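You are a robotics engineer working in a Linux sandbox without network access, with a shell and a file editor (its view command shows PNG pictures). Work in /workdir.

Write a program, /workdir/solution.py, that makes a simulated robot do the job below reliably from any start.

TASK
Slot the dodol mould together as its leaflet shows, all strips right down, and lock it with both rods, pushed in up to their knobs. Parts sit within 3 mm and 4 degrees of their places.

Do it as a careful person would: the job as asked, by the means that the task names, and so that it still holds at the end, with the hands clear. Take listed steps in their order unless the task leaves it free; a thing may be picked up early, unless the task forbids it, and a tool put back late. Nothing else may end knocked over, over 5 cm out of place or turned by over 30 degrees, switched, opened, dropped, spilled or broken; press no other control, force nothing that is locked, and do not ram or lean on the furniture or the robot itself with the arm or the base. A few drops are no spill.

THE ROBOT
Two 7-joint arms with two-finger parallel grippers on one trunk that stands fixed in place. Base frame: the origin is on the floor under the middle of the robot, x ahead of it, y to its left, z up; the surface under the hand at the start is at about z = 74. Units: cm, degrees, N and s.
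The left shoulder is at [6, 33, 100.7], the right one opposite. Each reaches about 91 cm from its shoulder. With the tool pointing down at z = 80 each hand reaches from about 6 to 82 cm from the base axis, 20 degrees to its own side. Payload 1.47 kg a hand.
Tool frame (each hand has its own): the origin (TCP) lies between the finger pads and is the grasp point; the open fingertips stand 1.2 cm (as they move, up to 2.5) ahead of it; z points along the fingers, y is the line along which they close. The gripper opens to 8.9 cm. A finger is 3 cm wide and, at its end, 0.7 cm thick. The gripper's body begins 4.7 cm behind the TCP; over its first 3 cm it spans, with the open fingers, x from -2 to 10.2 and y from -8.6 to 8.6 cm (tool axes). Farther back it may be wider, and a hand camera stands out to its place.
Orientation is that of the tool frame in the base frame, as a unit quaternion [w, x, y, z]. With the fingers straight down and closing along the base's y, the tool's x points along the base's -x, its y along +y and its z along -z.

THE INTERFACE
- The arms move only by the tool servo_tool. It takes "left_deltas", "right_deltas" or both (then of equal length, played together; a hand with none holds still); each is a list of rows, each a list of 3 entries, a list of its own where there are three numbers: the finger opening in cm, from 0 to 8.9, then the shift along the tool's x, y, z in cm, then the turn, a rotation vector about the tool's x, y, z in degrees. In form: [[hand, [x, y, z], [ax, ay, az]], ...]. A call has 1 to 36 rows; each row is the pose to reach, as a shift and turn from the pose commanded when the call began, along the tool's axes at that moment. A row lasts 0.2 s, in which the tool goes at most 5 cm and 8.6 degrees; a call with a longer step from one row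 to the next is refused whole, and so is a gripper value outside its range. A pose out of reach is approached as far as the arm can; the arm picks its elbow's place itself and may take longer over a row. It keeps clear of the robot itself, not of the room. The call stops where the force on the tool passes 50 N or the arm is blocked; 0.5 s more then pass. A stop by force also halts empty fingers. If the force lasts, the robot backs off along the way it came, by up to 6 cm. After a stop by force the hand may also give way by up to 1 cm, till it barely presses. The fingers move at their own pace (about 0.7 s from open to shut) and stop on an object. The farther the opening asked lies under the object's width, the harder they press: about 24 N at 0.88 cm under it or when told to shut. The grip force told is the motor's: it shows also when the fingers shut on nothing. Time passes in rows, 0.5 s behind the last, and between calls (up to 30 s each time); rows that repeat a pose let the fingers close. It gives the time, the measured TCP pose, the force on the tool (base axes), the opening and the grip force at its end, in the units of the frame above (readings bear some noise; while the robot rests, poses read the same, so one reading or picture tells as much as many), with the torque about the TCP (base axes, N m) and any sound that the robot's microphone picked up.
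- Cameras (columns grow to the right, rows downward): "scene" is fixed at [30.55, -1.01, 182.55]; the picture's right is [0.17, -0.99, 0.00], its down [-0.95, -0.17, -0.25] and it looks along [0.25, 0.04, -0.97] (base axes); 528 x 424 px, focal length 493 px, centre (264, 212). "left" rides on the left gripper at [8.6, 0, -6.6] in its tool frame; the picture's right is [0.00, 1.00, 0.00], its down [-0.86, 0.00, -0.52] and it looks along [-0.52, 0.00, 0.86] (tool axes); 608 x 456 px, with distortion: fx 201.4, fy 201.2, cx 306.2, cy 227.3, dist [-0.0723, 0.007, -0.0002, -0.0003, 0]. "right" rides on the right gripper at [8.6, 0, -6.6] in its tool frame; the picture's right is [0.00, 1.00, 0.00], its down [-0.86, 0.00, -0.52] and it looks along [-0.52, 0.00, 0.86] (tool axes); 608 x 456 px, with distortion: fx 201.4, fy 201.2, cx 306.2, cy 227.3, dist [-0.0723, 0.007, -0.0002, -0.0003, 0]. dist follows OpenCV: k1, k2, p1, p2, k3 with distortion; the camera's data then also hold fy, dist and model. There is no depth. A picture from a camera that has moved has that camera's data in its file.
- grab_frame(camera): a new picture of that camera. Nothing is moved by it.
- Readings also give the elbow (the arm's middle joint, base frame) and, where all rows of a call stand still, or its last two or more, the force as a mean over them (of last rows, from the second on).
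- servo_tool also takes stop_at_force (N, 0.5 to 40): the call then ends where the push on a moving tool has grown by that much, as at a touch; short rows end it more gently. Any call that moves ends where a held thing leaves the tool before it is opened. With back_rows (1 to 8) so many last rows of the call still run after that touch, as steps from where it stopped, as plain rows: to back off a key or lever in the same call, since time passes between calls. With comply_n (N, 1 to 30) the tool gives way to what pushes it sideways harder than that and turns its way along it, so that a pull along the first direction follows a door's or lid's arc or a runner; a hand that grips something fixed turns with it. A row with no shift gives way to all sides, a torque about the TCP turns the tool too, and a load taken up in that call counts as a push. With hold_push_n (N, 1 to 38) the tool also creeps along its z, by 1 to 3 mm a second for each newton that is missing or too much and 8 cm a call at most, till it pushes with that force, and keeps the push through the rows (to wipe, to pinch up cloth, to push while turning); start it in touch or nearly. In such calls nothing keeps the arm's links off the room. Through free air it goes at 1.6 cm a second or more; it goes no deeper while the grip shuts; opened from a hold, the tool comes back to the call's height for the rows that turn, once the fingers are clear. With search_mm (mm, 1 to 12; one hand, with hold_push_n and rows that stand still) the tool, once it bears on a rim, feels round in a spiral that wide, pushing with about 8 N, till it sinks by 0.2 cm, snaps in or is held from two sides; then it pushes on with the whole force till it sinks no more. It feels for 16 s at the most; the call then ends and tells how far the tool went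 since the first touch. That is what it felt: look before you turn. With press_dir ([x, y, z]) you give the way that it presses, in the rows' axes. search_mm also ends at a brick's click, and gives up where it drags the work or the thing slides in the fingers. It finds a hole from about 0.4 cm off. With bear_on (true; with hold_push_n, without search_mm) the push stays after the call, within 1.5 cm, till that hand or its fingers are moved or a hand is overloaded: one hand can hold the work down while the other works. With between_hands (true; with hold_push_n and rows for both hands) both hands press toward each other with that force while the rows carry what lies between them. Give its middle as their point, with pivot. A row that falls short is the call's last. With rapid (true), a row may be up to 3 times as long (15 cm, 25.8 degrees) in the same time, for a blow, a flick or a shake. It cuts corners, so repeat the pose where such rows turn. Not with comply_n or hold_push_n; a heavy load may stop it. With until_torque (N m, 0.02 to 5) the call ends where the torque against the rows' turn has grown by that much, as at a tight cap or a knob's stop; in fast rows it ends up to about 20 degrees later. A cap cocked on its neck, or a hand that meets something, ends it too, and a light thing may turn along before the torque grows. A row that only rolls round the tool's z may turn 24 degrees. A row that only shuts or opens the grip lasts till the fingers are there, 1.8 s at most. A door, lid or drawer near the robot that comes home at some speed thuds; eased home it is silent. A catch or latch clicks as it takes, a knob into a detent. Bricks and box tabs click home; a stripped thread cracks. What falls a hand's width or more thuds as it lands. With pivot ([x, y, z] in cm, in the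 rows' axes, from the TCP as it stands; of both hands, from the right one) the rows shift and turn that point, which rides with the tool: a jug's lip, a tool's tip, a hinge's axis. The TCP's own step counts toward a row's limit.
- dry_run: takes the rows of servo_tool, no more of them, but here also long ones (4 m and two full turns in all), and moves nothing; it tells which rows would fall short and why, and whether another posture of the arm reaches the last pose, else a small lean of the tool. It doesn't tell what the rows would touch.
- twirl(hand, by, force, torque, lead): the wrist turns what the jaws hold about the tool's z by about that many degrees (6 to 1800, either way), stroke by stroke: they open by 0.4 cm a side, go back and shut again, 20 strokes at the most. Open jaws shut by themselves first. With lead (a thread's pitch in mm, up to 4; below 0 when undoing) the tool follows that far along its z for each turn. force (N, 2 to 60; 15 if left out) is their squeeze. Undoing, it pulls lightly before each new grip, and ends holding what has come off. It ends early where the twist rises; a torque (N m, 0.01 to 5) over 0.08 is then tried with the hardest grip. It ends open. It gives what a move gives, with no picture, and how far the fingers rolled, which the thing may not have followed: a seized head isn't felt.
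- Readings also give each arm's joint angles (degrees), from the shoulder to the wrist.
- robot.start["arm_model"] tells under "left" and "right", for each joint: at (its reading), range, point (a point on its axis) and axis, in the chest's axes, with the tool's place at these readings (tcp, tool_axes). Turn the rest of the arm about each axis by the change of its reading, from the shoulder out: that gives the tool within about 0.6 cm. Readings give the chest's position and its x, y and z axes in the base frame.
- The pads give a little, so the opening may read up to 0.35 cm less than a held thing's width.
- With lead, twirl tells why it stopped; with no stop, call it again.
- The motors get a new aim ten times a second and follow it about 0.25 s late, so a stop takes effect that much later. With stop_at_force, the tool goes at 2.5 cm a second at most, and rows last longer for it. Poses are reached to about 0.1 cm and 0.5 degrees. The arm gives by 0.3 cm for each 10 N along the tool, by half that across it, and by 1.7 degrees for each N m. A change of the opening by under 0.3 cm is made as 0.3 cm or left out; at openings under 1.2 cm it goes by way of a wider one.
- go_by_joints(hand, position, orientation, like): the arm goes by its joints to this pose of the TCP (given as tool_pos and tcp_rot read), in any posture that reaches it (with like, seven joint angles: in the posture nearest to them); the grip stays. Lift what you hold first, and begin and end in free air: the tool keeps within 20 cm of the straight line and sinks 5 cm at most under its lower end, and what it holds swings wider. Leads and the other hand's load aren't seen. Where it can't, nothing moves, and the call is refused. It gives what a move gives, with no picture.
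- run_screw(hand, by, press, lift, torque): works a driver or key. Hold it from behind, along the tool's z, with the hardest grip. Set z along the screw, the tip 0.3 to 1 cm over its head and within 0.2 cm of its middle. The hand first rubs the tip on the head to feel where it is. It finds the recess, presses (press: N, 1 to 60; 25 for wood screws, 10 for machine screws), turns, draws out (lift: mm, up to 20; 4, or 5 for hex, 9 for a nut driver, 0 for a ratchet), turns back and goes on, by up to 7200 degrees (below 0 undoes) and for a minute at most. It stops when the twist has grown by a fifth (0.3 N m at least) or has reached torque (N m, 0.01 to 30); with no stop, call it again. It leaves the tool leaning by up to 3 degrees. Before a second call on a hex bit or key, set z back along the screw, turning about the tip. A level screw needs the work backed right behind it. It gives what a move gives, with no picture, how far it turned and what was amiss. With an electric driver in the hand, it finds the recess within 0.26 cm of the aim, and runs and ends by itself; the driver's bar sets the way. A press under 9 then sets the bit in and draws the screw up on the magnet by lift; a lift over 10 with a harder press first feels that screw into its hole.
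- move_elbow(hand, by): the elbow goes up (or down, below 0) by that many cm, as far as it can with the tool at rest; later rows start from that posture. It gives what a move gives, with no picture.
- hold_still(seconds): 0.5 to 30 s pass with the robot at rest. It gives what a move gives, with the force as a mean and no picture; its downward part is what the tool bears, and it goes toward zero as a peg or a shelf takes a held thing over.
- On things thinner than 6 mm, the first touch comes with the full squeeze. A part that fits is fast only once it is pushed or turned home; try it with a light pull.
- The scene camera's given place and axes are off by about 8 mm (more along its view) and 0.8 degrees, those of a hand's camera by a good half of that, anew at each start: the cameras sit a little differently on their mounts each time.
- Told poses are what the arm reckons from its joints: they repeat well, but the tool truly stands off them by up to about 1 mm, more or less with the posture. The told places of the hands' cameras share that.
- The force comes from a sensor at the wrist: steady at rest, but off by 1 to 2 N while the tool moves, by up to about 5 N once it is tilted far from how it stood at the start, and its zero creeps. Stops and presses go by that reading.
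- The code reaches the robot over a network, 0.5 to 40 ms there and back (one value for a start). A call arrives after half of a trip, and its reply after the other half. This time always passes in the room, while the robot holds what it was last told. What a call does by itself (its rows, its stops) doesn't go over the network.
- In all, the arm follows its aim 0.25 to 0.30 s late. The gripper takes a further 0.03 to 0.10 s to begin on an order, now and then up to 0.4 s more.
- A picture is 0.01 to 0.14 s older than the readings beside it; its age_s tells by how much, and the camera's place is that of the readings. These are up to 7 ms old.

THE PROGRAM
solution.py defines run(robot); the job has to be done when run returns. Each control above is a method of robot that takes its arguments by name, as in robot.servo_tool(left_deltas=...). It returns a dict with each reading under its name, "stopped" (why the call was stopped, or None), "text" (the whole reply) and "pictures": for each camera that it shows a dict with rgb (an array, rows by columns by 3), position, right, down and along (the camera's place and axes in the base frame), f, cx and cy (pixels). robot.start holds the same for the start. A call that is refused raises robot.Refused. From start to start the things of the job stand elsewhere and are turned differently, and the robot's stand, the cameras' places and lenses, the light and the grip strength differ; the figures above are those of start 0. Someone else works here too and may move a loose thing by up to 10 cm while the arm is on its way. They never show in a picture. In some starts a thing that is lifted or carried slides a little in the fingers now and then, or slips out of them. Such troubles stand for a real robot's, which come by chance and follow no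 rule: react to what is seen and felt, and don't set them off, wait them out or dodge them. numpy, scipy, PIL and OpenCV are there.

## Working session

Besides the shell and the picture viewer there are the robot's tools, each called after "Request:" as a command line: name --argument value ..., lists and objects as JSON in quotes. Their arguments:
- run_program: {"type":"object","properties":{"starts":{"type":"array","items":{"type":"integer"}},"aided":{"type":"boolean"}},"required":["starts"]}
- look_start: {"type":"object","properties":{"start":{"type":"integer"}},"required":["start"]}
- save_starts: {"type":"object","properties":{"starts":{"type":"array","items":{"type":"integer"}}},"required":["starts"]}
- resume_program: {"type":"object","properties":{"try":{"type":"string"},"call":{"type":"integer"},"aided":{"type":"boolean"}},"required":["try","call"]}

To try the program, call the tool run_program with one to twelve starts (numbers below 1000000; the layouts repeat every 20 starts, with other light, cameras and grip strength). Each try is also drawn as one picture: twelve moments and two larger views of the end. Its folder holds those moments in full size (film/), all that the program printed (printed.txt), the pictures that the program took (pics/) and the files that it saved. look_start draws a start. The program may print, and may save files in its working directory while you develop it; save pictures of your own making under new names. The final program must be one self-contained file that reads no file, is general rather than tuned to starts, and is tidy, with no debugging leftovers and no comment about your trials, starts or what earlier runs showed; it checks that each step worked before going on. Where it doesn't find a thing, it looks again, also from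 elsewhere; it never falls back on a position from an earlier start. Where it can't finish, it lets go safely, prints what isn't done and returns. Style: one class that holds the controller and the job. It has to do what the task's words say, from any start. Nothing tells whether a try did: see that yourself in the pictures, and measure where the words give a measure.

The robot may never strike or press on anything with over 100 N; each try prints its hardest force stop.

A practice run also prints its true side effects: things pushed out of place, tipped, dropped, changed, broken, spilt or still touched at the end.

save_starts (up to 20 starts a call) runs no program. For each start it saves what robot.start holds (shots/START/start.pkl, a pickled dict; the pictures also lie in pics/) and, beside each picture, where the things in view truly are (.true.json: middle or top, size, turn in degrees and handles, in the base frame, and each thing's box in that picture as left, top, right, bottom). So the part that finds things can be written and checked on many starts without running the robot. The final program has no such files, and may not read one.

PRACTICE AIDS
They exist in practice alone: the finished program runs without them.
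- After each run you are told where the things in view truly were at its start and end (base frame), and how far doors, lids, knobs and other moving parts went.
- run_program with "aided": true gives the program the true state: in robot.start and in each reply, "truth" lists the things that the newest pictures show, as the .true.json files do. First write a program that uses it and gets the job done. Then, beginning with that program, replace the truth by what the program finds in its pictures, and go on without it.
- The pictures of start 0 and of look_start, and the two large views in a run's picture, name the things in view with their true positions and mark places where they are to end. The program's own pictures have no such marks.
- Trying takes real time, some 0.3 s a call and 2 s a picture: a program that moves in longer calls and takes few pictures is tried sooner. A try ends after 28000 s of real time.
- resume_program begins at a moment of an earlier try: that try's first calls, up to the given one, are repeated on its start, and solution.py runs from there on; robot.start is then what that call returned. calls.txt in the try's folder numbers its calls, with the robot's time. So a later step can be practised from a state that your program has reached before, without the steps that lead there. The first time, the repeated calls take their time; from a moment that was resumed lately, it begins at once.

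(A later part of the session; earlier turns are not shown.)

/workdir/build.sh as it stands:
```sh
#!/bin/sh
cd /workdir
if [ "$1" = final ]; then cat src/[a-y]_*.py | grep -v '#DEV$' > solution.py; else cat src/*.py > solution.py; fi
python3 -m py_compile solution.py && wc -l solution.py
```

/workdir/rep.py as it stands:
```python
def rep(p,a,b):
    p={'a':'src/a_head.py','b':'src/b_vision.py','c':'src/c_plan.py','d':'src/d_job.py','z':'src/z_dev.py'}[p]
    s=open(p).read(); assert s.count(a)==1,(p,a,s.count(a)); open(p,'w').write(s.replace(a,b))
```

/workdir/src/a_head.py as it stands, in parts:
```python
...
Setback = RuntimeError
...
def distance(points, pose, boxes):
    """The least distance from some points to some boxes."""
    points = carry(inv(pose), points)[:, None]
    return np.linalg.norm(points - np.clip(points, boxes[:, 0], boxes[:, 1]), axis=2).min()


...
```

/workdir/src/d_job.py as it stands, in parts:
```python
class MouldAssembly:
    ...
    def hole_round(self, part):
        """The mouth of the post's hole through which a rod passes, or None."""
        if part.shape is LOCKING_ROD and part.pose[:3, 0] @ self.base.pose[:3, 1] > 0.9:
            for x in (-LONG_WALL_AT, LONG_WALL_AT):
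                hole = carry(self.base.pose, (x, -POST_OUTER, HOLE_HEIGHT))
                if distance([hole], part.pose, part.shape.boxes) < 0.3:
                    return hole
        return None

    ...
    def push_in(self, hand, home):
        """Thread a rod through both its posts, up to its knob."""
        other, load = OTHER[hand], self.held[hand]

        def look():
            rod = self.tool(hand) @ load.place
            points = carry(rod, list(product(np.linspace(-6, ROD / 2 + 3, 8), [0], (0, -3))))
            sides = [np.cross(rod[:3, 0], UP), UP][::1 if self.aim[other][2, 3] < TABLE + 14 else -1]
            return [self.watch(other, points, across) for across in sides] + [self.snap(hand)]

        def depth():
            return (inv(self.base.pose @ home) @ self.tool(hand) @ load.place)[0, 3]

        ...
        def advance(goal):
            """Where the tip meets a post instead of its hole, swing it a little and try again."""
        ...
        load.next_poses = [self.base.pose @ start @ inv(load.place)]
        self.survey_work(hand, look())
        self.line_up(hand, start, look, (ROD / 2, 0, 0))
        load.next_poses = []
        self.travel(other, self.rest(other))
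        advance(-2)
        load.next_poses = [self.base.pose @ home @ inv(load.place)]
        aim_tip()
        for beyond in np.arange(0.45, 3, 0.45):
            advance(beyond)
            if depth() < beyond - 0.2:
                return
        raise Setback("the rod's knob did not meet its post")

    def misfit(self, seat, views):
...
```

Request:
run_program --starts '[120,121,122,123,124,125,126,127,128,129]'

```text
start 120: the program ran to its end; ended at 853 s after 445 calls; force stops 0; side effects: none; picture: runs/041_start120/film.png
truly, at the start (base frame, cm): mould base middle [55.4, 7.8, 77.5], turned -96.0 degrees; long divider middle [54.1, 48.4, 76.9], turned -2.0 degrees; long mould wall middle [54.9, 53.0, 74.5], turned 1.0 degrees; long mould wall middle [53.8, 39.4, 76.9], turned -2.0 degrees; long divider middle [53.7, 35.4, 76.9], turned -2.0 degrees; short divider middle [53.6, -13.1, 76.9], turned 6.0 degrees; short mould wall middle [54.1, -17.7, 76.9], turned 6.0 degrees; short divider middle [54.6, -22.2, 76.9], turned 6.0 degrees; short mould wall middle [55.1, -26.8, 76.9], turned 6.0 degrees; short divider middle [55.7, -31.4, 76.9], turned 6.0 degrees; locking rod middle [53.6, 31.1, 75.6], turned 178.0 degrees; locking rod middle [53.5, 27.4, 75.6], turned 178.0 degrees; mould rod board middle [53.8, 37.9, 75.1], turned -92.0 degrees; mould strip board middle [54.6, -22.2, 75.1], turned -84.0 degrees; mould leaflet middle [84.1, 7.0, 87.3], turned -87.0 degrees
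truly, at the end (base frame, cm): mould base middle [55.4, 7.8, 77.5], turned -96.0 degrees; long divider middle [57.7, 7.6, 77.5], turned -96.0 degrees; long mould wall middle [48.5, 8.5, 77.5], turned -96.0 degrees; long mould wall middle [62.4, 7.1, 77.5], turned -96.0 degrees; long divider middle [53.2, 8.0, 77.5], turned -96.0 degrees; short divider middle [55.9, 12.3, 77.5], turned -6.0 degrees; short mould wall middle [56.3, 17.0, 77.5], turned -6.0 degrees; short divider middle [55.5, 7.8, 77.5], turned -6.0 degrees; short mould wall middle [54.5, -1.4, 77.5], turned -6.0 degrees; short divider middle [55.0, 3.4, 77.5], turned -6.0 degrees; locking rod middle [48.4, 7.3, 79.6], turned -96.0 degrees; locking rod middle [62.3, 6.0, 79.6], turned -96.0 degrees; mould rod board middle [53.8, 37.8, 75.1], turned -92.0 degrees; stirrer pan middle [73.0, -51.5, 77.6], turned -90.0 degrees; mould strip board middle [54.6, -22.4, 75.1], turned -84.0 degrees; gear arm middle [61.5, -80.9, 78.6], turned -90.0 degrees
Setback: a long wall had to be drawn into the open
The mould is slotted together and locked.

start 121: the program ran to its end; ended at 732 s after 399 calls; force stops 0; side effects: none; picture: runs/041_start121/film.png
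truly, at the start (base frame, cm): mould base middle [66.9, 2.2, 77.5], turned -88.0 degrees; long divider middle [63.4, 43.0, 76.9], turned 4.0 degrees; long mould wall middle [63.7, 38.6, 76.9], turned 4.0 degrees; long mould wall middle [64.0, 34.1, 76.9], turned 4.0 degrees; long divider middle [64.3, 30.1, 76.9], turned 4.0 degrees; short divider middle [62.0, -17.3, 76.9], turned 0.0 degrees; short mould wall middle [56.0, -40.8, 75.7], turned 3.0 degrees; short divider middle [62.0, -26.5, 76.9], turned 0.0 degrees; short mould wall middle [62.0, -31.1, 76.9], turned 0.0 degrees; short divider middle [62.0, -35.7, 76.9], turned 0.0 degrees; locking rod middle [64.6, 25.8, 75.6], turned -176.0 degrees; locking rod middle [64.8, 22.1, 75.6], turned -176.0 degrees; mould strip board middle [62.0, -26.5, 75.1], turned -90.0 degrees; mould rod board middle [64.1, 32.6, 75.1], turned -86.0 degrees
truly, at the end (base frame, cm): mould base middle [66.8, 2.2, 77.5], turned -88.0 degrees; long divider middle [69.1, 2.4, 77.5], turned 92.0 degrees; long mould wall middle [59.9, 2.1, 77.5], turned -88.0 degrees; long mould wall middle [73.9, 2.5, 77.5], turned 92.0 degrees; long divider middle [64.6, 2.2, 77.5], turned -88.0 degrees; short divider middle [66.9, 2.3, 77.5], turned 2.0 degrees; short mould wall middle [67.1, -7.0, 77.5], turned 2.0 degrees; short divider middle [66.7, 6.7, 77.5], turned -178.0 degrees; short mould wall middle [66.6, 11.5, 77.5], turned -178.0 degrees; short divider middle [67.0, -2.2, 77.5], turned 2.0 degrees; locking rod middle [73.9, 1.3, 79.6], turned -88.0 degrees; locking rod middle [59.8, 0.9, 79.6], turned -88.0 degrees; mould rod board middle [64.1, 32.6, 75.1], turned -86.0 degrees; mould strip board middle [62.0, -26.4, 75.1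], turned -90.0 degrees; stirrer pan middle [83.0, -56.5, 77.6], turned -90.0 degrees; blue syrup pan middle [84.0, 63.0, 77.7], turned 0.0 degrees
The mould is slotted together and locked.

start 122: the program ran to its end; ended at 763 s after 419 calls; force stops 0; side effects: none; picture: runs/041_start122/film.png
truly, at the start (base frame, cm): mould base middle [59.3, 3.0, 77.5], turned -93.0 degrees; long divider middle [58.7, 43.9, 76.9], turned -1.0 degrees; long mould wall middle [58.6, 39.4, 76.9], turned -1.0 degrees; long mould wall middle [58.6, 34.9, 76.9], turned -1.0 degrees; long divider middle [58.5, 30.9, 76.9], turned -1.0 degrees; short divider middle [57.9, -18.1, 76.9], turned 0.0 degrees; short mould wall middle [57.8, -22.7, 76.9], turned 0.0 degrees; short divider middle [57.8, -27.3, 76.9], turned 0.0 degrees; short mould wall middle [52.1, -31.7, 76.9], turned -8.0 degrees; short divider middle [57.8, -36.5, 76.9], turned 0.0 degrees; locking rod middle [58.5, 26.6, 75.6], turned 179.0 degrees; locking rod middle [58.5, 22.9, 75.6], turned 179.0 degrees; mould strip board middle [57.8, -27.3, 75.1], turned -90.0 degrees; mould rod board middle [58.6, 33.4, 75.1], turned -91.0 degrees
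truly, at the end (base frame, cm): mould base middle [59.3, 3.1, 77.5], turned -93.0 degrees; long divider middle [57.1, 3.2, 77.5], turned -93.0 degrees; long mould wall middle [52.4, 3.4, 77.5], turned -93.0 degrees; long mould wall middle [66.4, 2.7, 77.5], turned -93.0 degrees; long divider middle [61.6, 3.0, 77.5], turned -93.0 degrees; short divider middle [59.2, -1.4, 77.5], turned -3.0 degrees; short mould wall middle [59.8, 12.3, 77.5], turned -3.0 degrees; short divider middle [59.3, 3.1, 77.5], turned -3.0 degrees; short mould wall middle [58.9, -6.2, 77.5], turned -3.0 degrees; short divider middle [59.6, 7.6, 77.5], turned -3.0 degrees; locking rod middle [66.3, 1.6, 79.6], turned -93.0 degrees; locking rod middle [52.3, 2.2, 79.6], turned -93.0 degrees; mould rod board middle [58.6, 33.3, 75.1], turned -91.0 degrees; mould strip board middle [57.8, -27.5, 75.1], turned -90.0 degrees; stirrer pan middle [78.0, -56.5, 77.6], turned -90.0 degrees; blue syrup pan middle [79.0, 63.0, 77.7], turned 0.0 degrees
The mould is slotted together and locked.

start 123: the program ran to its end; ended at 727 s after 418 calls; force stops 0; side effects: none; picture: runs/041_start123/film.png
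truly, at the start (base frame, cm): mould base middle [56.8, -7.3, 77.5], turned -96.0 degrees; long divider middle [51.1, 33.2, 76.9], turned 2.0 degrees; long mould wall middle [51.2, 28.7, 76.9], turned 2.0 degrees; long mould wall middle [51.4, 24.2, 76.9], turned 2.0 degrees; long divider middle [51.5, 20.2, 76.9], turned 2.0 degrees; short divider middle [52.0, -27.3, 76.9], turned 0.0 degrees; short mould wall middle [46.4, -51.1, 75.7], turned 176.0 degrees; short divider middle [52.0, -36.5, 76.9], turned 0.0 degrees; short mould wall middle [52.0, -41.1, 76.9], turned 0.0 degrees; short divider middle [52.0, -45.7, 76.9], turned 0.0 degrees; locking rod middle [51.7, 15.9, 75.6], turned -178.0 degrees; locking rod middle [51.8, 12.2, 75.6], turned -178.0 degrees; mould strip board middle [52.0, -36.5, 75.1], turned -90.0 degrees; mould rod board middle [51.4, 22.7, 75.1], turned -88.0 degrees
truly, at the end (base frame, cm): mould base middle [56.7, -7.2, 77.5], turned -96.0 degrees; long divider middle [59.0, -7.4, 77.5], turned 84.0 degrees; long mould wall middle [63.7, -7.9, 77.5], turned 84.0 degrees; long mould wall middle [49.8, -6.4, 77.5], turned -96.0 degrees; long divider middle [54.5, -6.9, 77.5], turned -96.0 degrees; short divider middle [56.3, -11.6, 77.5], turned -6.0 degrees; short mould wall middle [55.8, -16.3, 77.5], turned 174.0 degrees; short divider middle [56.8, -7.1, 77.5], turned -6.0 degrees; short mould wall middle [57.8, 2.0, 77.5], turned -6.0 degrees; short divider middle [57.3, -2.6, 77.5], turned -6.0 degrees; locking rod middle [49.7, -7.6, 79.6], turned -96.0 degrees; locking rod middle [63.6, -9.1, 79.6], turned -96.0 degrees; mould strip board middle [52.0, -36.5, 75.1], turned -90.0 degrees; mould rod board middle [51.4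, 22.7, 75.1], turned -88.0 degrees; stirrer pan middle [73.0, -66.5, 77.6], turned -90.0 degrees
The mould is slotted together and locked.

start 124: the program ran to its end; ended at 863 s after 460 calls; force stops 0; side effects: none; picture: runs/041_start124/film.png
truly, at the start (base frame, cm): mould base middle [65.2, -1.5, 77.5], turned -89.0 degrees; long divider middle [64.2, 38.0, 76.9], turned -1.0 degrees; long mould wall middle [64.2, 33.5, 76.9], turned -1.0 degrees; long mould wall middle [64.1, 29.0, 76.9], turned -1.0 degrees; long divider middle [64.1, 25.0, 76.9], turned -1.0 degrees; short divider middle [63.5, -22.8, 76.9], turned -1.0 degrees; short mould wall middle [55.1, -17.7, 74.5], turned -180.0 degrees; short divider middle [63.5, -32.0, 76.9], turned -1.0 degrees; short mould wall middle [58.6, -47.5, 75.7], turned 5.0 degrees; short divider middle [63.4, -41.2, 76.9], turned -1.0 degrees; locking rod middle [64.1, 20.7, 75.6], turned 179.0 degrees; locking rod middle [64.1, 17.0, 75.6], turned 179.0 degrees; mould strip board middle [63.5, -32.0, 75.1], turned -91.0 degrees; mould rod board middle [64.1, 27.5, 75.1], turned -91.0 degrees
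truly, at the end (base frame, cm): mould base middle [65.2, -1.5, 77.5], turned -89.0 degrees; long divider middle [63.0, -1.5, 77.5], turned -89.0 degrees; long mould wall middle [72.2, -1.4, 77.5], turned 91.0 degrees; long mould wall middle [58.2, -1.5, 77.5], turned -89.0 degrees; long divider middle [67.5, -1.4, 77.5], turned 91.0 degrees; short divider middle [65.3, -5.9, 77.5], turned 1.0 degrees; short mould wall middle [65.3, -10.7, 77.5], turned 1.0 degrees; short divider middle [65.1, 3.1, 77.5], turned 1.0 degrees; short mould wall middle [65.1, 7.8, 77.5], turned 1.0 degrees; short divider middle [65.2, -1.4, 77.5], turned 0.0 degrees; locking rod middle [72.2, -2.5, 79.6], turned -89.0 degrees; locking rod middle [58.3, -2.7, 79.6], turned -89.0 degrees; mould strip board middle [63.5, -32.1, 75.1], turned -90.0 degrees; mould rod board middle [64.1, 27.4, 75.1], turned -91.0 degrees; blue syrup pan middle [84.0, 58.0, 77.7], turned 0.0 degrees; stirrer pan middle [83.0, -61.5, 77.6], turned -90.0 degrees
Setback: a short wall slipped out of the fingers
The mould is slotted together and locked.

start 125: the program ran to its end; ended at 741 s after 391 calls; force stops 0; side effects: none; picture: runs/041_start125/film.png
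truly, at the start (base frame, cm): mould base middle [60.4, 13.4, 77.5], turned -84.0 degrees; long divider middle [55.6, 53.5, 76.9], turned 3.0 degrees; long mould wall middle [55.8, 49.0, 76.9], turned 3.0 degrees; long mould wall middle [56.0, 44.5, 76.9], turned 3.0 degrees; long divider middle [56.2, 40.5, 76.9], turned 3.0 degrees; short divider middle [58.3, -8.0, 76.9], turned 0.0 degrees; short mould wall middle [58.3, -12.6, 76.9], turned 0.0 degrees; short divider middle [58.4, -17.2, 76.9], turned 0.0 degrees; short mould wall middle [58.4, -21.8, 76.9], turned 0.0 degrees; short divider middle [58.4, -26.4, 76.9], turned 0.0 degrees; locking rod middle [56.5, 36.2, 75.6], turned -177.0 degrees; locking rod middle [56.7, 32.6, 75.6], turned -177.0 degrees; mould strip board middle [58.4, -17.2, 75.1], turned -90.0 degrees; mould rod board middle [56.1, 43.0, 75.1], turned -87.0 degrees
truly, at the end (base frame, cm): mould base middle [60.4, 13.5, 77.5], turned -84.0 degrees; long divider middle [58.2, 13.4, 77.5], turned -85.0 degrees; long mould wall middle [53.4, 12.9, 77.5], turned -85.0 degrees; long mould wall middle [67.4, 14.3, 77.5], turned -84.0 degrees; long divider middle [62.6, 13.8, 77.5], turned -85.0 degrees; short divider middle [60.0, 18.0, 77.5], turned 6.0 degrees; short mould wall middle [59.6, 22.7, 77.5], turned 6.0 degrees; short divider middle [60.4, 13.5, 77.5], turned -174.0 degrees; short mould wall middle [61.3, 4.4, 77.5], turned 5.0 degrees; short divider middle [60.8, 9.1, 77.5], turned 6.0 degrees; locking rod middle [67.6, 13.1, 79.6], turned -85.0 degrees; locking rod middle [53.6, 11.7, 79.6], turned -84.0 degrees; mould rod board middle [56.1, 43.0, 75.1], turned -87.0 degrees; stirrer pan middle [78.0, -46.5, 77.6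], turned -90.0 degrees; mould strip board middle [58.4, -17.3, 75.1], turned -90.0 degrees; gear arm middle [66.5, -75.9, 78.6], turned -90.0 degrees
The mould is slotted together and locked.

start 126: the program ran to its end; ended at 717 s after 389 calls; force stops 0; side effects: none; picture: runs/041_start126/film.png
truly, at the start (base frame, cm): mould base middle [61.9, 2.8, 77.5], turned -90.0 degrees; long divider middle [57.5, 42.6, 76.9], turned -3.0 degrees; long mould wall middle [57.2, 38.1, 76.9], turned -3.0 degrees; long mould wall middle [57.0, 33.6, 76.9], turned -3.0 degrees; long divider middle [56.7, 29.6, 76.9], turned -3.0 degrees; short divider middle [59.7, -17.7, 76.9], turned -8.0 degrees; short mould wall middle [59.0, -22.3, 76.9], turned -8.0 degrees; short divider middle [58.4, -26.9, 76.9], turned -8.0 degrees; short mould wall middle [52.6, -44.2, 76.1], turned -56.0 degrees; short divider middle [57.1, -36.0, 76.9], turned -8.0 degrees; locking rod middle [56.5, 25.3, 75.6], turned 177.0 degrees; locking rod middle [56.3, 21.6, 75.6], turned 177.0 degrees; mould strip board middle [58.4, -26.9, 75.1], turned -98.0 degrees; mould rod board middle [56.9, 32.1, 75.1], turned -93.0 degrees
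truly, at the end (base frame, cm): mould base middle [61.9, 2.8, 77.5], turned -90.0 degrees; long divider middle [59.7, 2.8, 77.5], turned -90.0 degrees; long mould wall middle [55.0, 2.8, 77.5], turned -90.0 degrees; long mould wall middle [69.0, 2.8, 77.5], turned 90.0 degrees; long divider middle [64.2, 2.8, 77.5], turned -90.0 degrees; short divider middle [62.0, -1.7, 77.5], turned 0.0 degrees; short mould wall middle [61.9, 12.1, 77.5], turned 0.0 degrees; short divider middle [62.0, 2.8, 77.5], turned 0.0 degrees; short mould wall middle [62.0, -6.4, 77.5], turned 0.0 degrees; short divider middle [61.9, 7.3, 77.5], turned 0.0 degrees; locking rod middle [68.9, 1.7, 79.6], turned -90.0 degrees; locking rod middle [54.9, 1.6, 79.6], turned -90.0 degrees; mould rod board middle [56.9, 32.1, 75.1], turned -93.0 degrees; mould strip board middle [58.4, -26.9, 75.1], turned -98.0 degrees; stirrer pan middle [78.0, -56.5, 77.6], turned -90.0 degrees; blue syrup pan middle [79.0, 63.0, 77.7], turned 0.0 degrees
The mould is slotted together and locked.

start 127: the program ran to its end; ended at 955 s after 500 calls; force stops 0; side effects: none; picture: runs/041_start127/film.png
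truly, at the start (base frame, cm): mould base middle [52.3, 7.7, 77.5], turned -86.0 degrees; long divider middle [51.9, 48.1, 76.9], turned 4.0 degrees; long mould wall middle [52.2, 43.6, 76.9], turned 4.0 degrees; long mould wall middle [52.5, 39.2, 76.9], turned 4.0 degrees; long divider middle [52.8, 35.2, 76.9], turned 4.0 degrees; short divider middle [51.8, -13.7, 76.9], turned -1.0 degrees; short mould wall middle [51.7, -18.3, 76.9], turned -1.0 degrees; short divider middle [51.6, -22.9, 76.9], turned -1.0 degrees; short mould wall middle [51.6, -27.5, 76.9], turned -1.0 degrees; short divider middle [51.5, -32.1, 76.9], turned -1.0 degrees; locking rod middle [53.2, 30.9, 75.6], turned -176.0 degrees; locking rod middle [53.5, 27.2, 75.6], turned -176.0 degrees; mould rod board middle [52.6, 37.7, 75.1], turned -86.0 degrees; mould leaflet middle [83.5, 8.9, 87.3], turned -90.0 degrees; mould strip board middle [51.6, -22.9, 75.1], turned -91.0 degrees
truly, at the end (base frame, cm): mould base middle [57.3, -7.8, 78.4], turned 178.0 degrees; long divider middle [57.4, -5.6, 78.2], turned 178.0 degrees; long mould wall middle [57.1, -14.7, 79.3], turned 178.0 degrees; long mould wall middle [57.6, -0.9, 77.6], turned 178.0 degrees; long divider middle [57.2, -10.0, 78.7], turned 178.0 degrees; short divider middle [61.8, -7.9, 78.4], turned -92.0 degrees; short mould wall middle [66.6, -8.1, 78.4], turned -92.0 degrees; short divider middle [57.3, -7.8, 78.4], turned -92.0 degrees; short mould wall middle [48.1, -7.5, 78.4], turned -92.0 degrees; short divider middle [52.9, -7.6, 78.4], turned -92.0 degrees; locking rod middle [49.6, -14.0, 81.3], turned -179.0 degrees; locking rod middle [53.4, 27.2, 75.6], turned -176.0 degrees; mould rod board middle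 [52.6, 37.7, 75.1], turned -86.0 degrees; stirrer pan middle [73.0, -51.5, 77.6], turned -90.0 degrees; mould strip board middle [52.5, -29.5, 75.1], turned -98.0 degrees; blue syrup pan middle [74.0, 68.0, 77.7], turned 0.0 degrees
Setback: the rod's knob did not meet its post
Setback: the base was not found
Setback: the base was not found
Setback: the base was not found
Setback: the base was not found
Setback: the base was not found
Setback: the base was not found
Setback: the base was not found
Setback: the base was not found
Setback: the base was not found
Not in place: rod, rod

start 128: the program ran to its end; ended at 799 s after 416 calls; force stops 0; side effects: none; picture: runs/041_start128/film.png
truly, at the start (base frame, cm): mould base middle [68.5, -1.9, 77.5], turned -86.0 degrees; long divider middle [68.6, 38.8, 76.9], turned 4.0 degrees; long mould wall middle [68.9, 34.3, 76.9], turned 4.0 degrees; long mould wall middle [69.1, 29.8, 76.9], turned 4.0 degrees; long divider middle [69.4, 25.8, 76.9], turned 4.0 degrees; short divider middle [67.9, -23.6, 76.9], turned 0.0 degrees; short mould wall middle [61.5, -48.4, 75.7], turned -25.0 degrees; short divider middle [67.9, -32.8, 76.9], turned 0.0 degrees; short mould wall middle [67.9, -37.4, 76.9], turned 0.0 degrees; short divider middle [67.9, -42.0, 76.9], turned 0.0 degrees; locking rod middle [69.7, 21.5, 75.6], turned -176.0 degrees; locking rod middle [69.9, 17.8, 75.6], turned -176.0 degrees; mould strip board middle [67.9, -32.8, 75.1], turned -90.0 degrees; mould rod board middle [69.2, 28.3, 75.1], turned -86.0 degrees
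truly, at the end (base frame, cm): mould base middle [68.5, -1.8, 77.5], turned -86.0 degrees; long divider middle [66.3, -2.0, 77.5], turned -86.0 degrees; long mould wall middle [61.6, -2.3, 77.5], turned -86.0 degrees; long mould wall middle [75.5, -1.3, 77.5], turned -86.0 degrees; long divider middle [70.8, -1.6, 77.5], turned -86.0 degrees; short divider middle [68.2, 2.7, 77.5], turned 4.0 degrees; short mould wall middle [67.8, 7.4, 77.5], turned 4.0 degrees; short divider middle [68.9, -6.3, 77.5], turned 4.0 degrees; short mould wall middle [69.2, -11.0, 77.5], turned 4.0 degrees; short divider middle [68.6, -1.8, 77.5], turned 4.0 degrees; locking rod middle [75.6, -2.5, 79.6], turned -86.0 degrees; locking rod middle [61.7, -3.5, 79.6], turned -86.0 degrees; mould strip board middle [67.9, -32.8, 75.1], turned -90.0 degrees; mould rod board middle [69.2, 28.3, 75.1], turned -86.0 degrees; blue syrup pan middle [89.0, 58.0, 77.7], turned 0.0 degrees; stirrer pan middle [88.0, -61.5, 77.6], turned -90.0 degrees
Setback: a long wall slipped out of the fingers
The mould is slotted together and locked.

start 129: the program ran to its end; ended at 734 s after 409 calls; force stops 0; side effects: none; picture: runs/041_start129/film.png
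truly, at the start (base frame, cm): mould base middle [57.7, 7.6, 77.5], turned -94.0 degrees; long divider middle [59.1, 48.1, 76.9], turned -1.0 degrees; long mould wall middle [59.6, 51.9, 75.7], turned -175.0 degrees; long mould wall middle [58.9, 39.1, 76.9], turned -1.0 degrees; long divider middle [58.9, 35.1, 76.9], turned -1.0 degrees; short divider middle [57.9, -13.1, 76.9], turned -2.0 degrees; short mould wall middle [57.7, -17.7, 76.9], turned -2.0 degrees; short divider middle [57.6, -22.3, 76.9], turned -2.0 degrees; short mould wall middle [59.2, -37.7, 75.7], turned -3.0 degrees; short divider middle [57.2, -31.5, 76.9], turned -2.0 degrees; locking rod middle [58.8, 30.8, 75.6], turned 179.0 degrees; locking rod middle [58.8, 27.1, 75.6], turned 179.0 degrees; mould strip board middle [57.6, -22.3, 75.1], turned -92.0 degrees
truly, at the end (base frame, cm): mould base middle [57.8, 7.7, 77.5], turned -94.0 degrees; long divider middle [55.5, 7.9, 77.5], turned -94.0 degrees; long mould wall middle [50.8, 8.2, 77.5], turned 86.0 degrees; long mould wall middle [64.7, 7.3, 77.5], turned -94.0 degrees; long divider middle [60.0, 7.6, 77.5], turned -94.0 degrees; short divider middle [57.4, 3.3, 77.5], turned -4.0 degrees; short mould wall middle [57.1, -1.4, 77.5], turned -4.0 degrees; short divider middle [57.8, 7.8, 77.5], turned -4.0 degrees; short mould wall middle [58.4, 17.0, 77.5], turned 176.0 degrees; short divider middle [58.1, 12.3, 77.5], turned -4.0 degrees; locking rod middle [64.7, 6.1, 79.6], turned -94.0 degrees; locking rod middle [50.7, 7.0, 79.6], turned -94.0 degrees; mould rod board middle [58.9, 37.6, 75.1], turned -91.0 degrees; stirrer pan middle [78.0, -51.5, 77.6], turned -90.0 degrees; mould strip board middle [57.6, -22.2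, 75.1], turned -92.0 degrees; blue syrup pan middle [79.0, 68.0, 77.7], turned 0.0 degrees
The mould is slotted together and locked.
```

```bash
cd /workdir; grep -n 'PICK rod' runs/041_start127/log.txt; awk '/PICK rod/{f=1} f' runs/041_start127/log.txt | grep -v ' view ' | cut -c1-170 | head -110
```

```text
335:476.6 PICK rod [53.4  30.87 75.56] left [  3.5   0.    1.7 180.    0.    0. ] 1.6
476.6 PICK rod [53.4  30.87 75.56] left [  3.5   0.    1.7 180.    0.    0. ] 1.6
479.4   pic 89 left call 267
479.4    relocate rod 81 0.67 1.00 [-0.17  0.05 -0.01  0.   -0.03 -0.  ]
485.1    astray left [ 0.06 -0.06 -0.77 -0.    0.01 -0.37] stopped in row 20 (left hand): the force on the tool changed by as much as was asked; the commanded pose now li
485.1   pic 90 left call 270
485.1    relocate rod 126 0.66 0.91 [ 0.01 -0.02  0.    0.   -0.06 -0.04]
485.1    grip miss [-0.05  0.08  0.06  0.    0.05  0.41] True [56.76 31.2  77.34]
487.6    shut 0.76 [0.3, -0.3, -0.5] [0.04, 0.03, 0.01]
488.8    lifted 0.76 [0.3, -0.2, -0.6] [0.0, -0.3, -0.3]
488.8 HANDOVER left [52.38  3.88 92.    0.    0.   30.  ] [-14.34   0.     1.35 179.01  -0.    18.82]
500.8   pic 91 right call 277
508.5   pic 92 right call 280
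508.5   pic 93 left call 281
508.5    sight 137 0.60 0.94 [ 0.04 -0.1   0.15  0.    0.67  0.11]
514.5   pic 94 right call 284
514.5    relocate rod 180 0.57 0.94 [ 0.01 -0.02 -0.   -0.   -0.08  0.06]
514.5    grip miss [ 0.03 -0.04 -0.02  0.12 -0.16 -0.01] False [40.07 -3.45 93.51]
517.1    shut 1.48 [-2.1, 1.4, 1.4] [-0.03, -0.11, 0.08]
519.6    handed 1.48 [-1.1, 0.0, 1.2] [-0.03, -0.12, -0.01]
528.5   pic 95 left call 292
531.7    astray left [-0.21  0.06  0.07 -0.19  0.18  0.17] None [0.2, -0.1, -0.5] 8.88
531.7   pic 96 left call 294
531.7   pic 97 right call 295
531.7    base 241 0.71 [ 0.14  0.11 -0.06  0.03 -0.02  0.09]
531.7    KNOB offset -0.7999999999999998 1.4752177596092255 0.45148060583684246
531.7    sight 158 0.70 0.99 [-0.01 -0.03 -0.07  0.    0.01 -0.11]
537.1   pic 98 left call 298
540.9   pic 99 left call 300
540.9   pic 100 right call 301
540.9    base 321 0.67 [ 0.01  0.01 -0.06  0.02 -0.03 -0.05]
540.9    sight 158 0.69 0.99 [-0.03 -0.01 -0.01  0.   -0.3   0.05]
540.9    line up [-0.13 -0.03 -0.08 -0.13 -0.15  0.15]
548.9    astray left [-0.09 -0.03 -0.18  0.23  0.23 -0.34] None [0.3, -0.2, -0.2] 8.88
570.8    advanced 0 -0.03 [-2.0, -0.4, 0.0] [-0.01, -0.17, -0.01]
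574.3    astray left [-0.23  0.01 -0.07  0.11 -0.34 -0.  ] None [0.4, -0.1, -0.5] 8.88
574.3   pic 101 left call 312
576.4   pic 102 left call 314
576.4   pic 103 right call 315
576.4    base 477 0.61 [-0.11 -0.07 -0.03  0.05 -0.06  0.01]
576.4    sight 148 0.63 0.98 [-0.02  0.01 -0.08  0.    0.85 -0.16]
576.4    aim tip [-0.06  0.    0.12]
580.7    astray right [-0.23  0.13 -0.08 -0.03 -0.39  0.02] None [-1.6, -4.1, 0.1] 1.48
580.7    advanced 0 0.17 [-1.6, -4.1, 0.1] [-0.07, -0.15, 0.0]
582.9    advanced 0 0.12 [-0.6, -5.9, 0.2] [-0.07, -0.17, 0.07]
584.8    astray right [-0.24  0.13 -0.07 -0.14  0.   -0.26] None [-0.2, -6.9, 0.1] 1.48
584.8    advanced 0 0.13 [-0.2, -6.9, 0.1] [-0.06, -0.17, 0.15]
586.8    advanced 0 -0.08 [-1.0, -6.5, 0.1] [-0.07, -0.19, 0.13]
588.8    advanced 0 -0.07 [0.4, -5.1, 0.0] [-0.06, -0.2, 0.13]
590.7    astray right [ 0.21 -0.1   0.01  0.01 -0.01 -0.08] None [0.7, -4.0, 0.1] 1.48
590.7    advanced 0 -0.06 [0.7, -4.0, 0.1] [-0.11, -0.17, 0.14]
590.7 SETBACK the rod's knob did not meet its post
594.9    astray left [ 0.11 -0.07  0.17 -0.23 -0.11  0.11] None [0.5, -0.5, -0.3] 8.88
598.9    astray right [-0.16 -0.3   0.29  0.4   0.23  0.1 ] None [-1.4, 0.0, -4.3] 1.51
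602.2   pic 104 left call 332
606.1   pic 105 left call 334
606.1 SETBACK the base was not found
615.5    astray right [ 0.22 -0.06  0.06  0.26  0.02 -0.51] None [-1.0, 2.6, -6.0] 1.51
618.7   pic 106 left call 340
622.4   pic 107 left call 342
622.4 SETBACK the base was not found
629.5 LAY DOWN right 1.1874946994016695
634.5    astray right [ 0.38 -0.08  0.22 -0.2   0.52  0.79] None [-1.3, -0.8, -2.6] 1.6
637.8    astray right [ 0.92  0.01 -4.12  0.06 -0.07 -0.57] stopped in row 10 (right hand): the force on the tool changed by as much as was asked; the commanded pose now 
639.8    astray right [-0.05 -0.02  0.19 -0.05 -0.    0.46] None [-1.2, 0.0, 1.1] 3.08
648.2   pic 108 left call 352
653.8   pic 109 left call 355
657.3   pic 110 left call 357
661.4   pic 111 left call 359
666.3   pic 112 right call 361
669.4   pic 113 right call 363
673.7   pic 114 right call 365
678.4   pic 115 right call 367
678.4 SETBACK the base was not found
694.1   pic 116 left call 373
696.8   pic 117 left call 375
701.5   pic 118 left call 377
705.6   pic 119 left call 379
710.1   pic 120 right call 381
713.4   pic 121 right call 383
717.5   pic 122 right call 385
722.1   pic 123 right call 387
722.1 SETBACK the base was not found
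734.2 UNWIND left [96.3, -15.5, -106.1, 108.2, -16.3, 67.9, -4.2]
738.6    unwound [-7.9, 5.4, -8.6, 108.5, 0.8, 66.1, -16.9]
741.6   pic 124 left call 395
746.5   pic 125 left call 397
750.2   pic 126 left call 399
754.3   pic 127 left call 401
754.3 UNWIND right [96.5, -16.3, -106.0, 107.9, -17.0, 68.5, -3.6]
758.8    unwound [-5.2, 5.5, -11.6, 108.5, 1.3, 66.3, -17.5]
762.4    astray right [ 0.18 -0.05  0.06  0.08  0.06  0.24] None [-1.5, 0.0, 1.2] 8.83
762.4   pic 128 right call 405
765.9   pic 129 right call 407
770.4   pic 130 right call 409
775.1    astray right [ 0.08  0.01 -0.2  -0.38 -0.55 -0.11] None [-2.6, 0.3, 1.6] 8.83
775.1   pic 131 right call 411
775.1 SETBACK the base was not found
790.6   pic 132 left call 417
792.9   pic 133 left call 419
795.2   pic 134 left call 421
797.4   pic 135 left call 423
801.3    astray right [-0.04  0.02 -0.27  0.58  0.17 -0.04] None [-1.3, 0.0, 1.5] 8.83
801.3   pic 136 right call 425
803.6   pic 137 right call 427
805.9   pic 138 right call 429
808.3   pic 139 right call 431
808.3 SETBACK the base was not found
820.4   pic 140 left call 437
824.7   pic 141 left call 439
828.1   pic 142 left call 441
```

View /workdir/runs/041_start127/film.png

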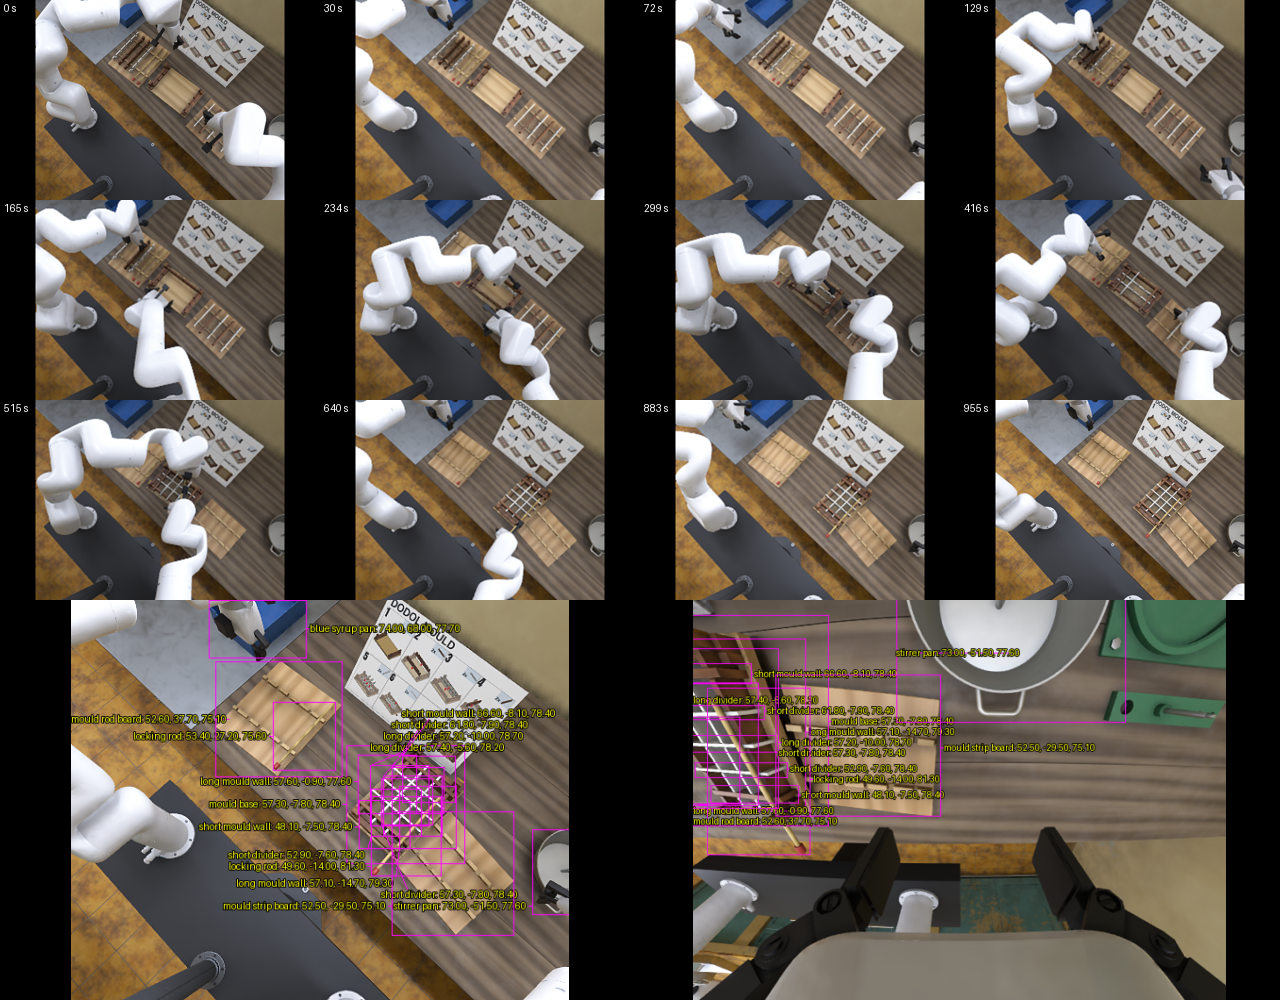

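```bash
cd /workdir; for d in runs/035* runs/036* runs/040* runs/041*; do echo "$(basename $d): $(grep advanced $d/log.txt | sed 's/.*advanced//; s/\] \[.*/]/' | tr -d '\n' | cut -c1-260)"; done; grep -h 'astray.*force on the tool' runs/03[3-7]*/log.txt | wc -l; grep -l OFFSET runs/*/log.txt
```

```text
035_start80:  0 0.02 [-0.8, 0.2, 0.8] 0 0.38 [-0.4, -0.8, 0.7] 0 0.08 [-0.8, -0.7, 0.5] 0 0.32 [-0.5, -0.3, 0.5]
035_start84:  0 0.13 [1.8, -2.4, 0.0] 0 0.34 [0.1, -4.5, 0.0] 0 -0.05 [-1.7, -0.8, -0.1] 0 0.38 [-0.6, -1.1, 0.2]
035_start88:  0 -0.01 [0.5, 0.7, 0.1] 0 0.32 [-2.1, -2.8, 0.8] 0 -0.03 [-0.2, -0.2, 0.0] 0 0.21 [0.8, -3.8, 0.9]
035_start90:  0 -0.05 [-0.1, 0.1, 0.3] 0 1.83 [0.4, 0.6, 0.6] 0.57 2.36 [0.6, 0.5, 0.5] -0.57 2.18 [0.8, 0.7, 0.5] 0 1.86 [-0.2, -0.4, 0.1] 0 1.76 [-0.5, 0.5, 0.9] 0 0.00 [-0.5, -0.4, 0.3] 0 0.20 [-0.9, -2.7, 0.4] 0 0.55 [-0.1, -0.1, 0.0] 0 -0.03 [0.2, -0.3, 0.2] 0 0.35 [0
035_start91:  0 0.11 [1.6, -2.6, 0.0] 0 0.28 [-0.8, -3.8, 1.2] 0 -0.04 [-0.2, -0.6, -0.3] 0 0.35 [-0.2, -1.5, -0.1]
035_start93:  0 0.17 [-0.3, -1.2, 0.5] 0 0.40 [0.4, -4.7, 0.6] 0 0.04 [0.8, -0.3, 0.2] 0 0.35 [-0.5, -4.6, 1.1]
036_start108: 
036_start110:  0 -0.00 [-0.2, 0.4, 0.2] 0 0.33 [-0.8, -3.9, 0.7] 0 -0.01 [-1.5, -1.2, 0.3] 0 0.33 [-0.1, -0.6, 0.3]
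036_start82: 
036_start87:  0 -0.01 [0.1, -0.3, 0.8] 0 0.27 [-2.3, -3.5, 1.2] 0 0.04 [-2.6, -1.3, 0.9] 0 0.31 [-0.6, -1.0, 0.6]
040_start17:  0 -0.01 [0.8, -0.5, 1.4] 0 0.94 [1.5, -0.5, 1.0] 0 0.01 [0.9, -0.8, 0.8] 0 0.90 [0.4, -0.5, 0.5]
040_start8:  0 -0.02 [0.4, -0.7, 0.8] 0 0.88 [0.2, -0.4, 0.8] 0 -0.01 [0.0, -0.3, 0.6] 0 0.87 [0.5, -0.3, 0.7]
041_start120:  0 0.03 [0.3, 0.8, 0.2] 0 0.33 [-1.1, -3.4, 0.1] 0 -0.04 [0.1, 0.8, 0.4] 0 0.32 [0.2, 0.3, 0.4]
041_start121:  0 0.11 [0.4, -0.4, -1.2] 0 0.40 [-1.2, -3.9, 0.0] 0 0.09 [0.2, -1.6, -1.2] 0 0.33 [-0.2, -0.7, -0.9]
041_start122:  0 0.01 [0.3, 0.0, 0.7] 0 0.37 [-1.9, -5.0, 1.8] 0 0.04 [0.1, 0.1, 0.8] 0 0.33 [0.3, -0.7, 0.5]
041_start123:  0 0.03 [-0.6, -0.3, 0.9] 0 0.32 [-2.1, -4.8, 2.3] 0 0.11 [-2.0, -3.0, 1.3] 0 0.21 [0.1, 0.3, 0.8]
041_start124:  0 0.01 [1.3, -0.1, 1.5] 0 0.35 [2.3, -4.0, 2.0] 0 -0.03 [1.0, 0.2, 1.8] 0 0.36 [1.4, -4.0, 1.9]
041_start125:  0 0.02 [0.2, -1.0, -0.2] 0 0.33 [-1.5, -5.7, 0.6] 0 0.12 [-1.0, -3.7, -0.3] 0 0.30 [-0.3, -2.7, -0.3]
041_start126:  0 0.03 [1.0, -0.1, -0.3] 0 0.36 [-1.2, -3.3, 1.0] 0 -0.00 [0.5, 0.5, -0.3] 0 0.34 [0.5, -0.2, -0.1]
041_start127:  0 -0.03 [-2.0, -0.4, 0.0] 0 0.17 [-1.6, -4.1, 0.1] 0 0.12 [-0.6, -5.9, 0.2] 0 0.13 [-0.2, -6.9, 0.1] 0 -0.08 [-1.0, -6.5, 0.1] 0 -0.07 [0.4, -5.1, 0.0] 0 -0.06 [0.7, -4.0, 0.1]
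041_start128:  0 -0.02 [0.0, -0.1, -0.5] 0 0.36 [-0.8, -3.8, 0.0] 0 -0.06 [0.4, -0.6, -0.2] 0 0.43 [1.7, -4.6, -0.8]
041_start129:  0 -0.04 [-0.3, -0.5, 0.2] 0 0.38 [-2.5, -5.3, 0.2] 0 0.04 [-1.6, -2.5, -0.4] 0 0.31 [-1.3, -2.0, -0.6]
67
runs/036_start110/log.txt
runs/036_start87/log.txt
```

```bash
cd /workdir; cp -r src tmp/src_ctx8a; python3 - <<'E'
from rep import rep
rep('d', '''        for beyond in np.arange(0.45, 3, 0.45):
            advance(beyond)
            if depth() < beyond - 0.2:
                return
        raise Setback("the rod's knob did not meet its post")
''', '''        for beyond in (0.45, 0.9):
            advance(beyond)
            if depth() < beyond - 0.15:
                break
''')
rep('d', '''        """Thread a rod through both its posts, up to its knob."""
''', '''        """Thread a rod through both its posts, till its knob holds the hand back or takes the base along."""
''')
rep('d', '''                if distance([hole], part.pose, part.shape.boxes) < 0.3:''', '''                if distance([hole], part.pose, part.shape.boxes) < 0.8:''')
E
./build.sh
```

```text
1941 solution.py
```

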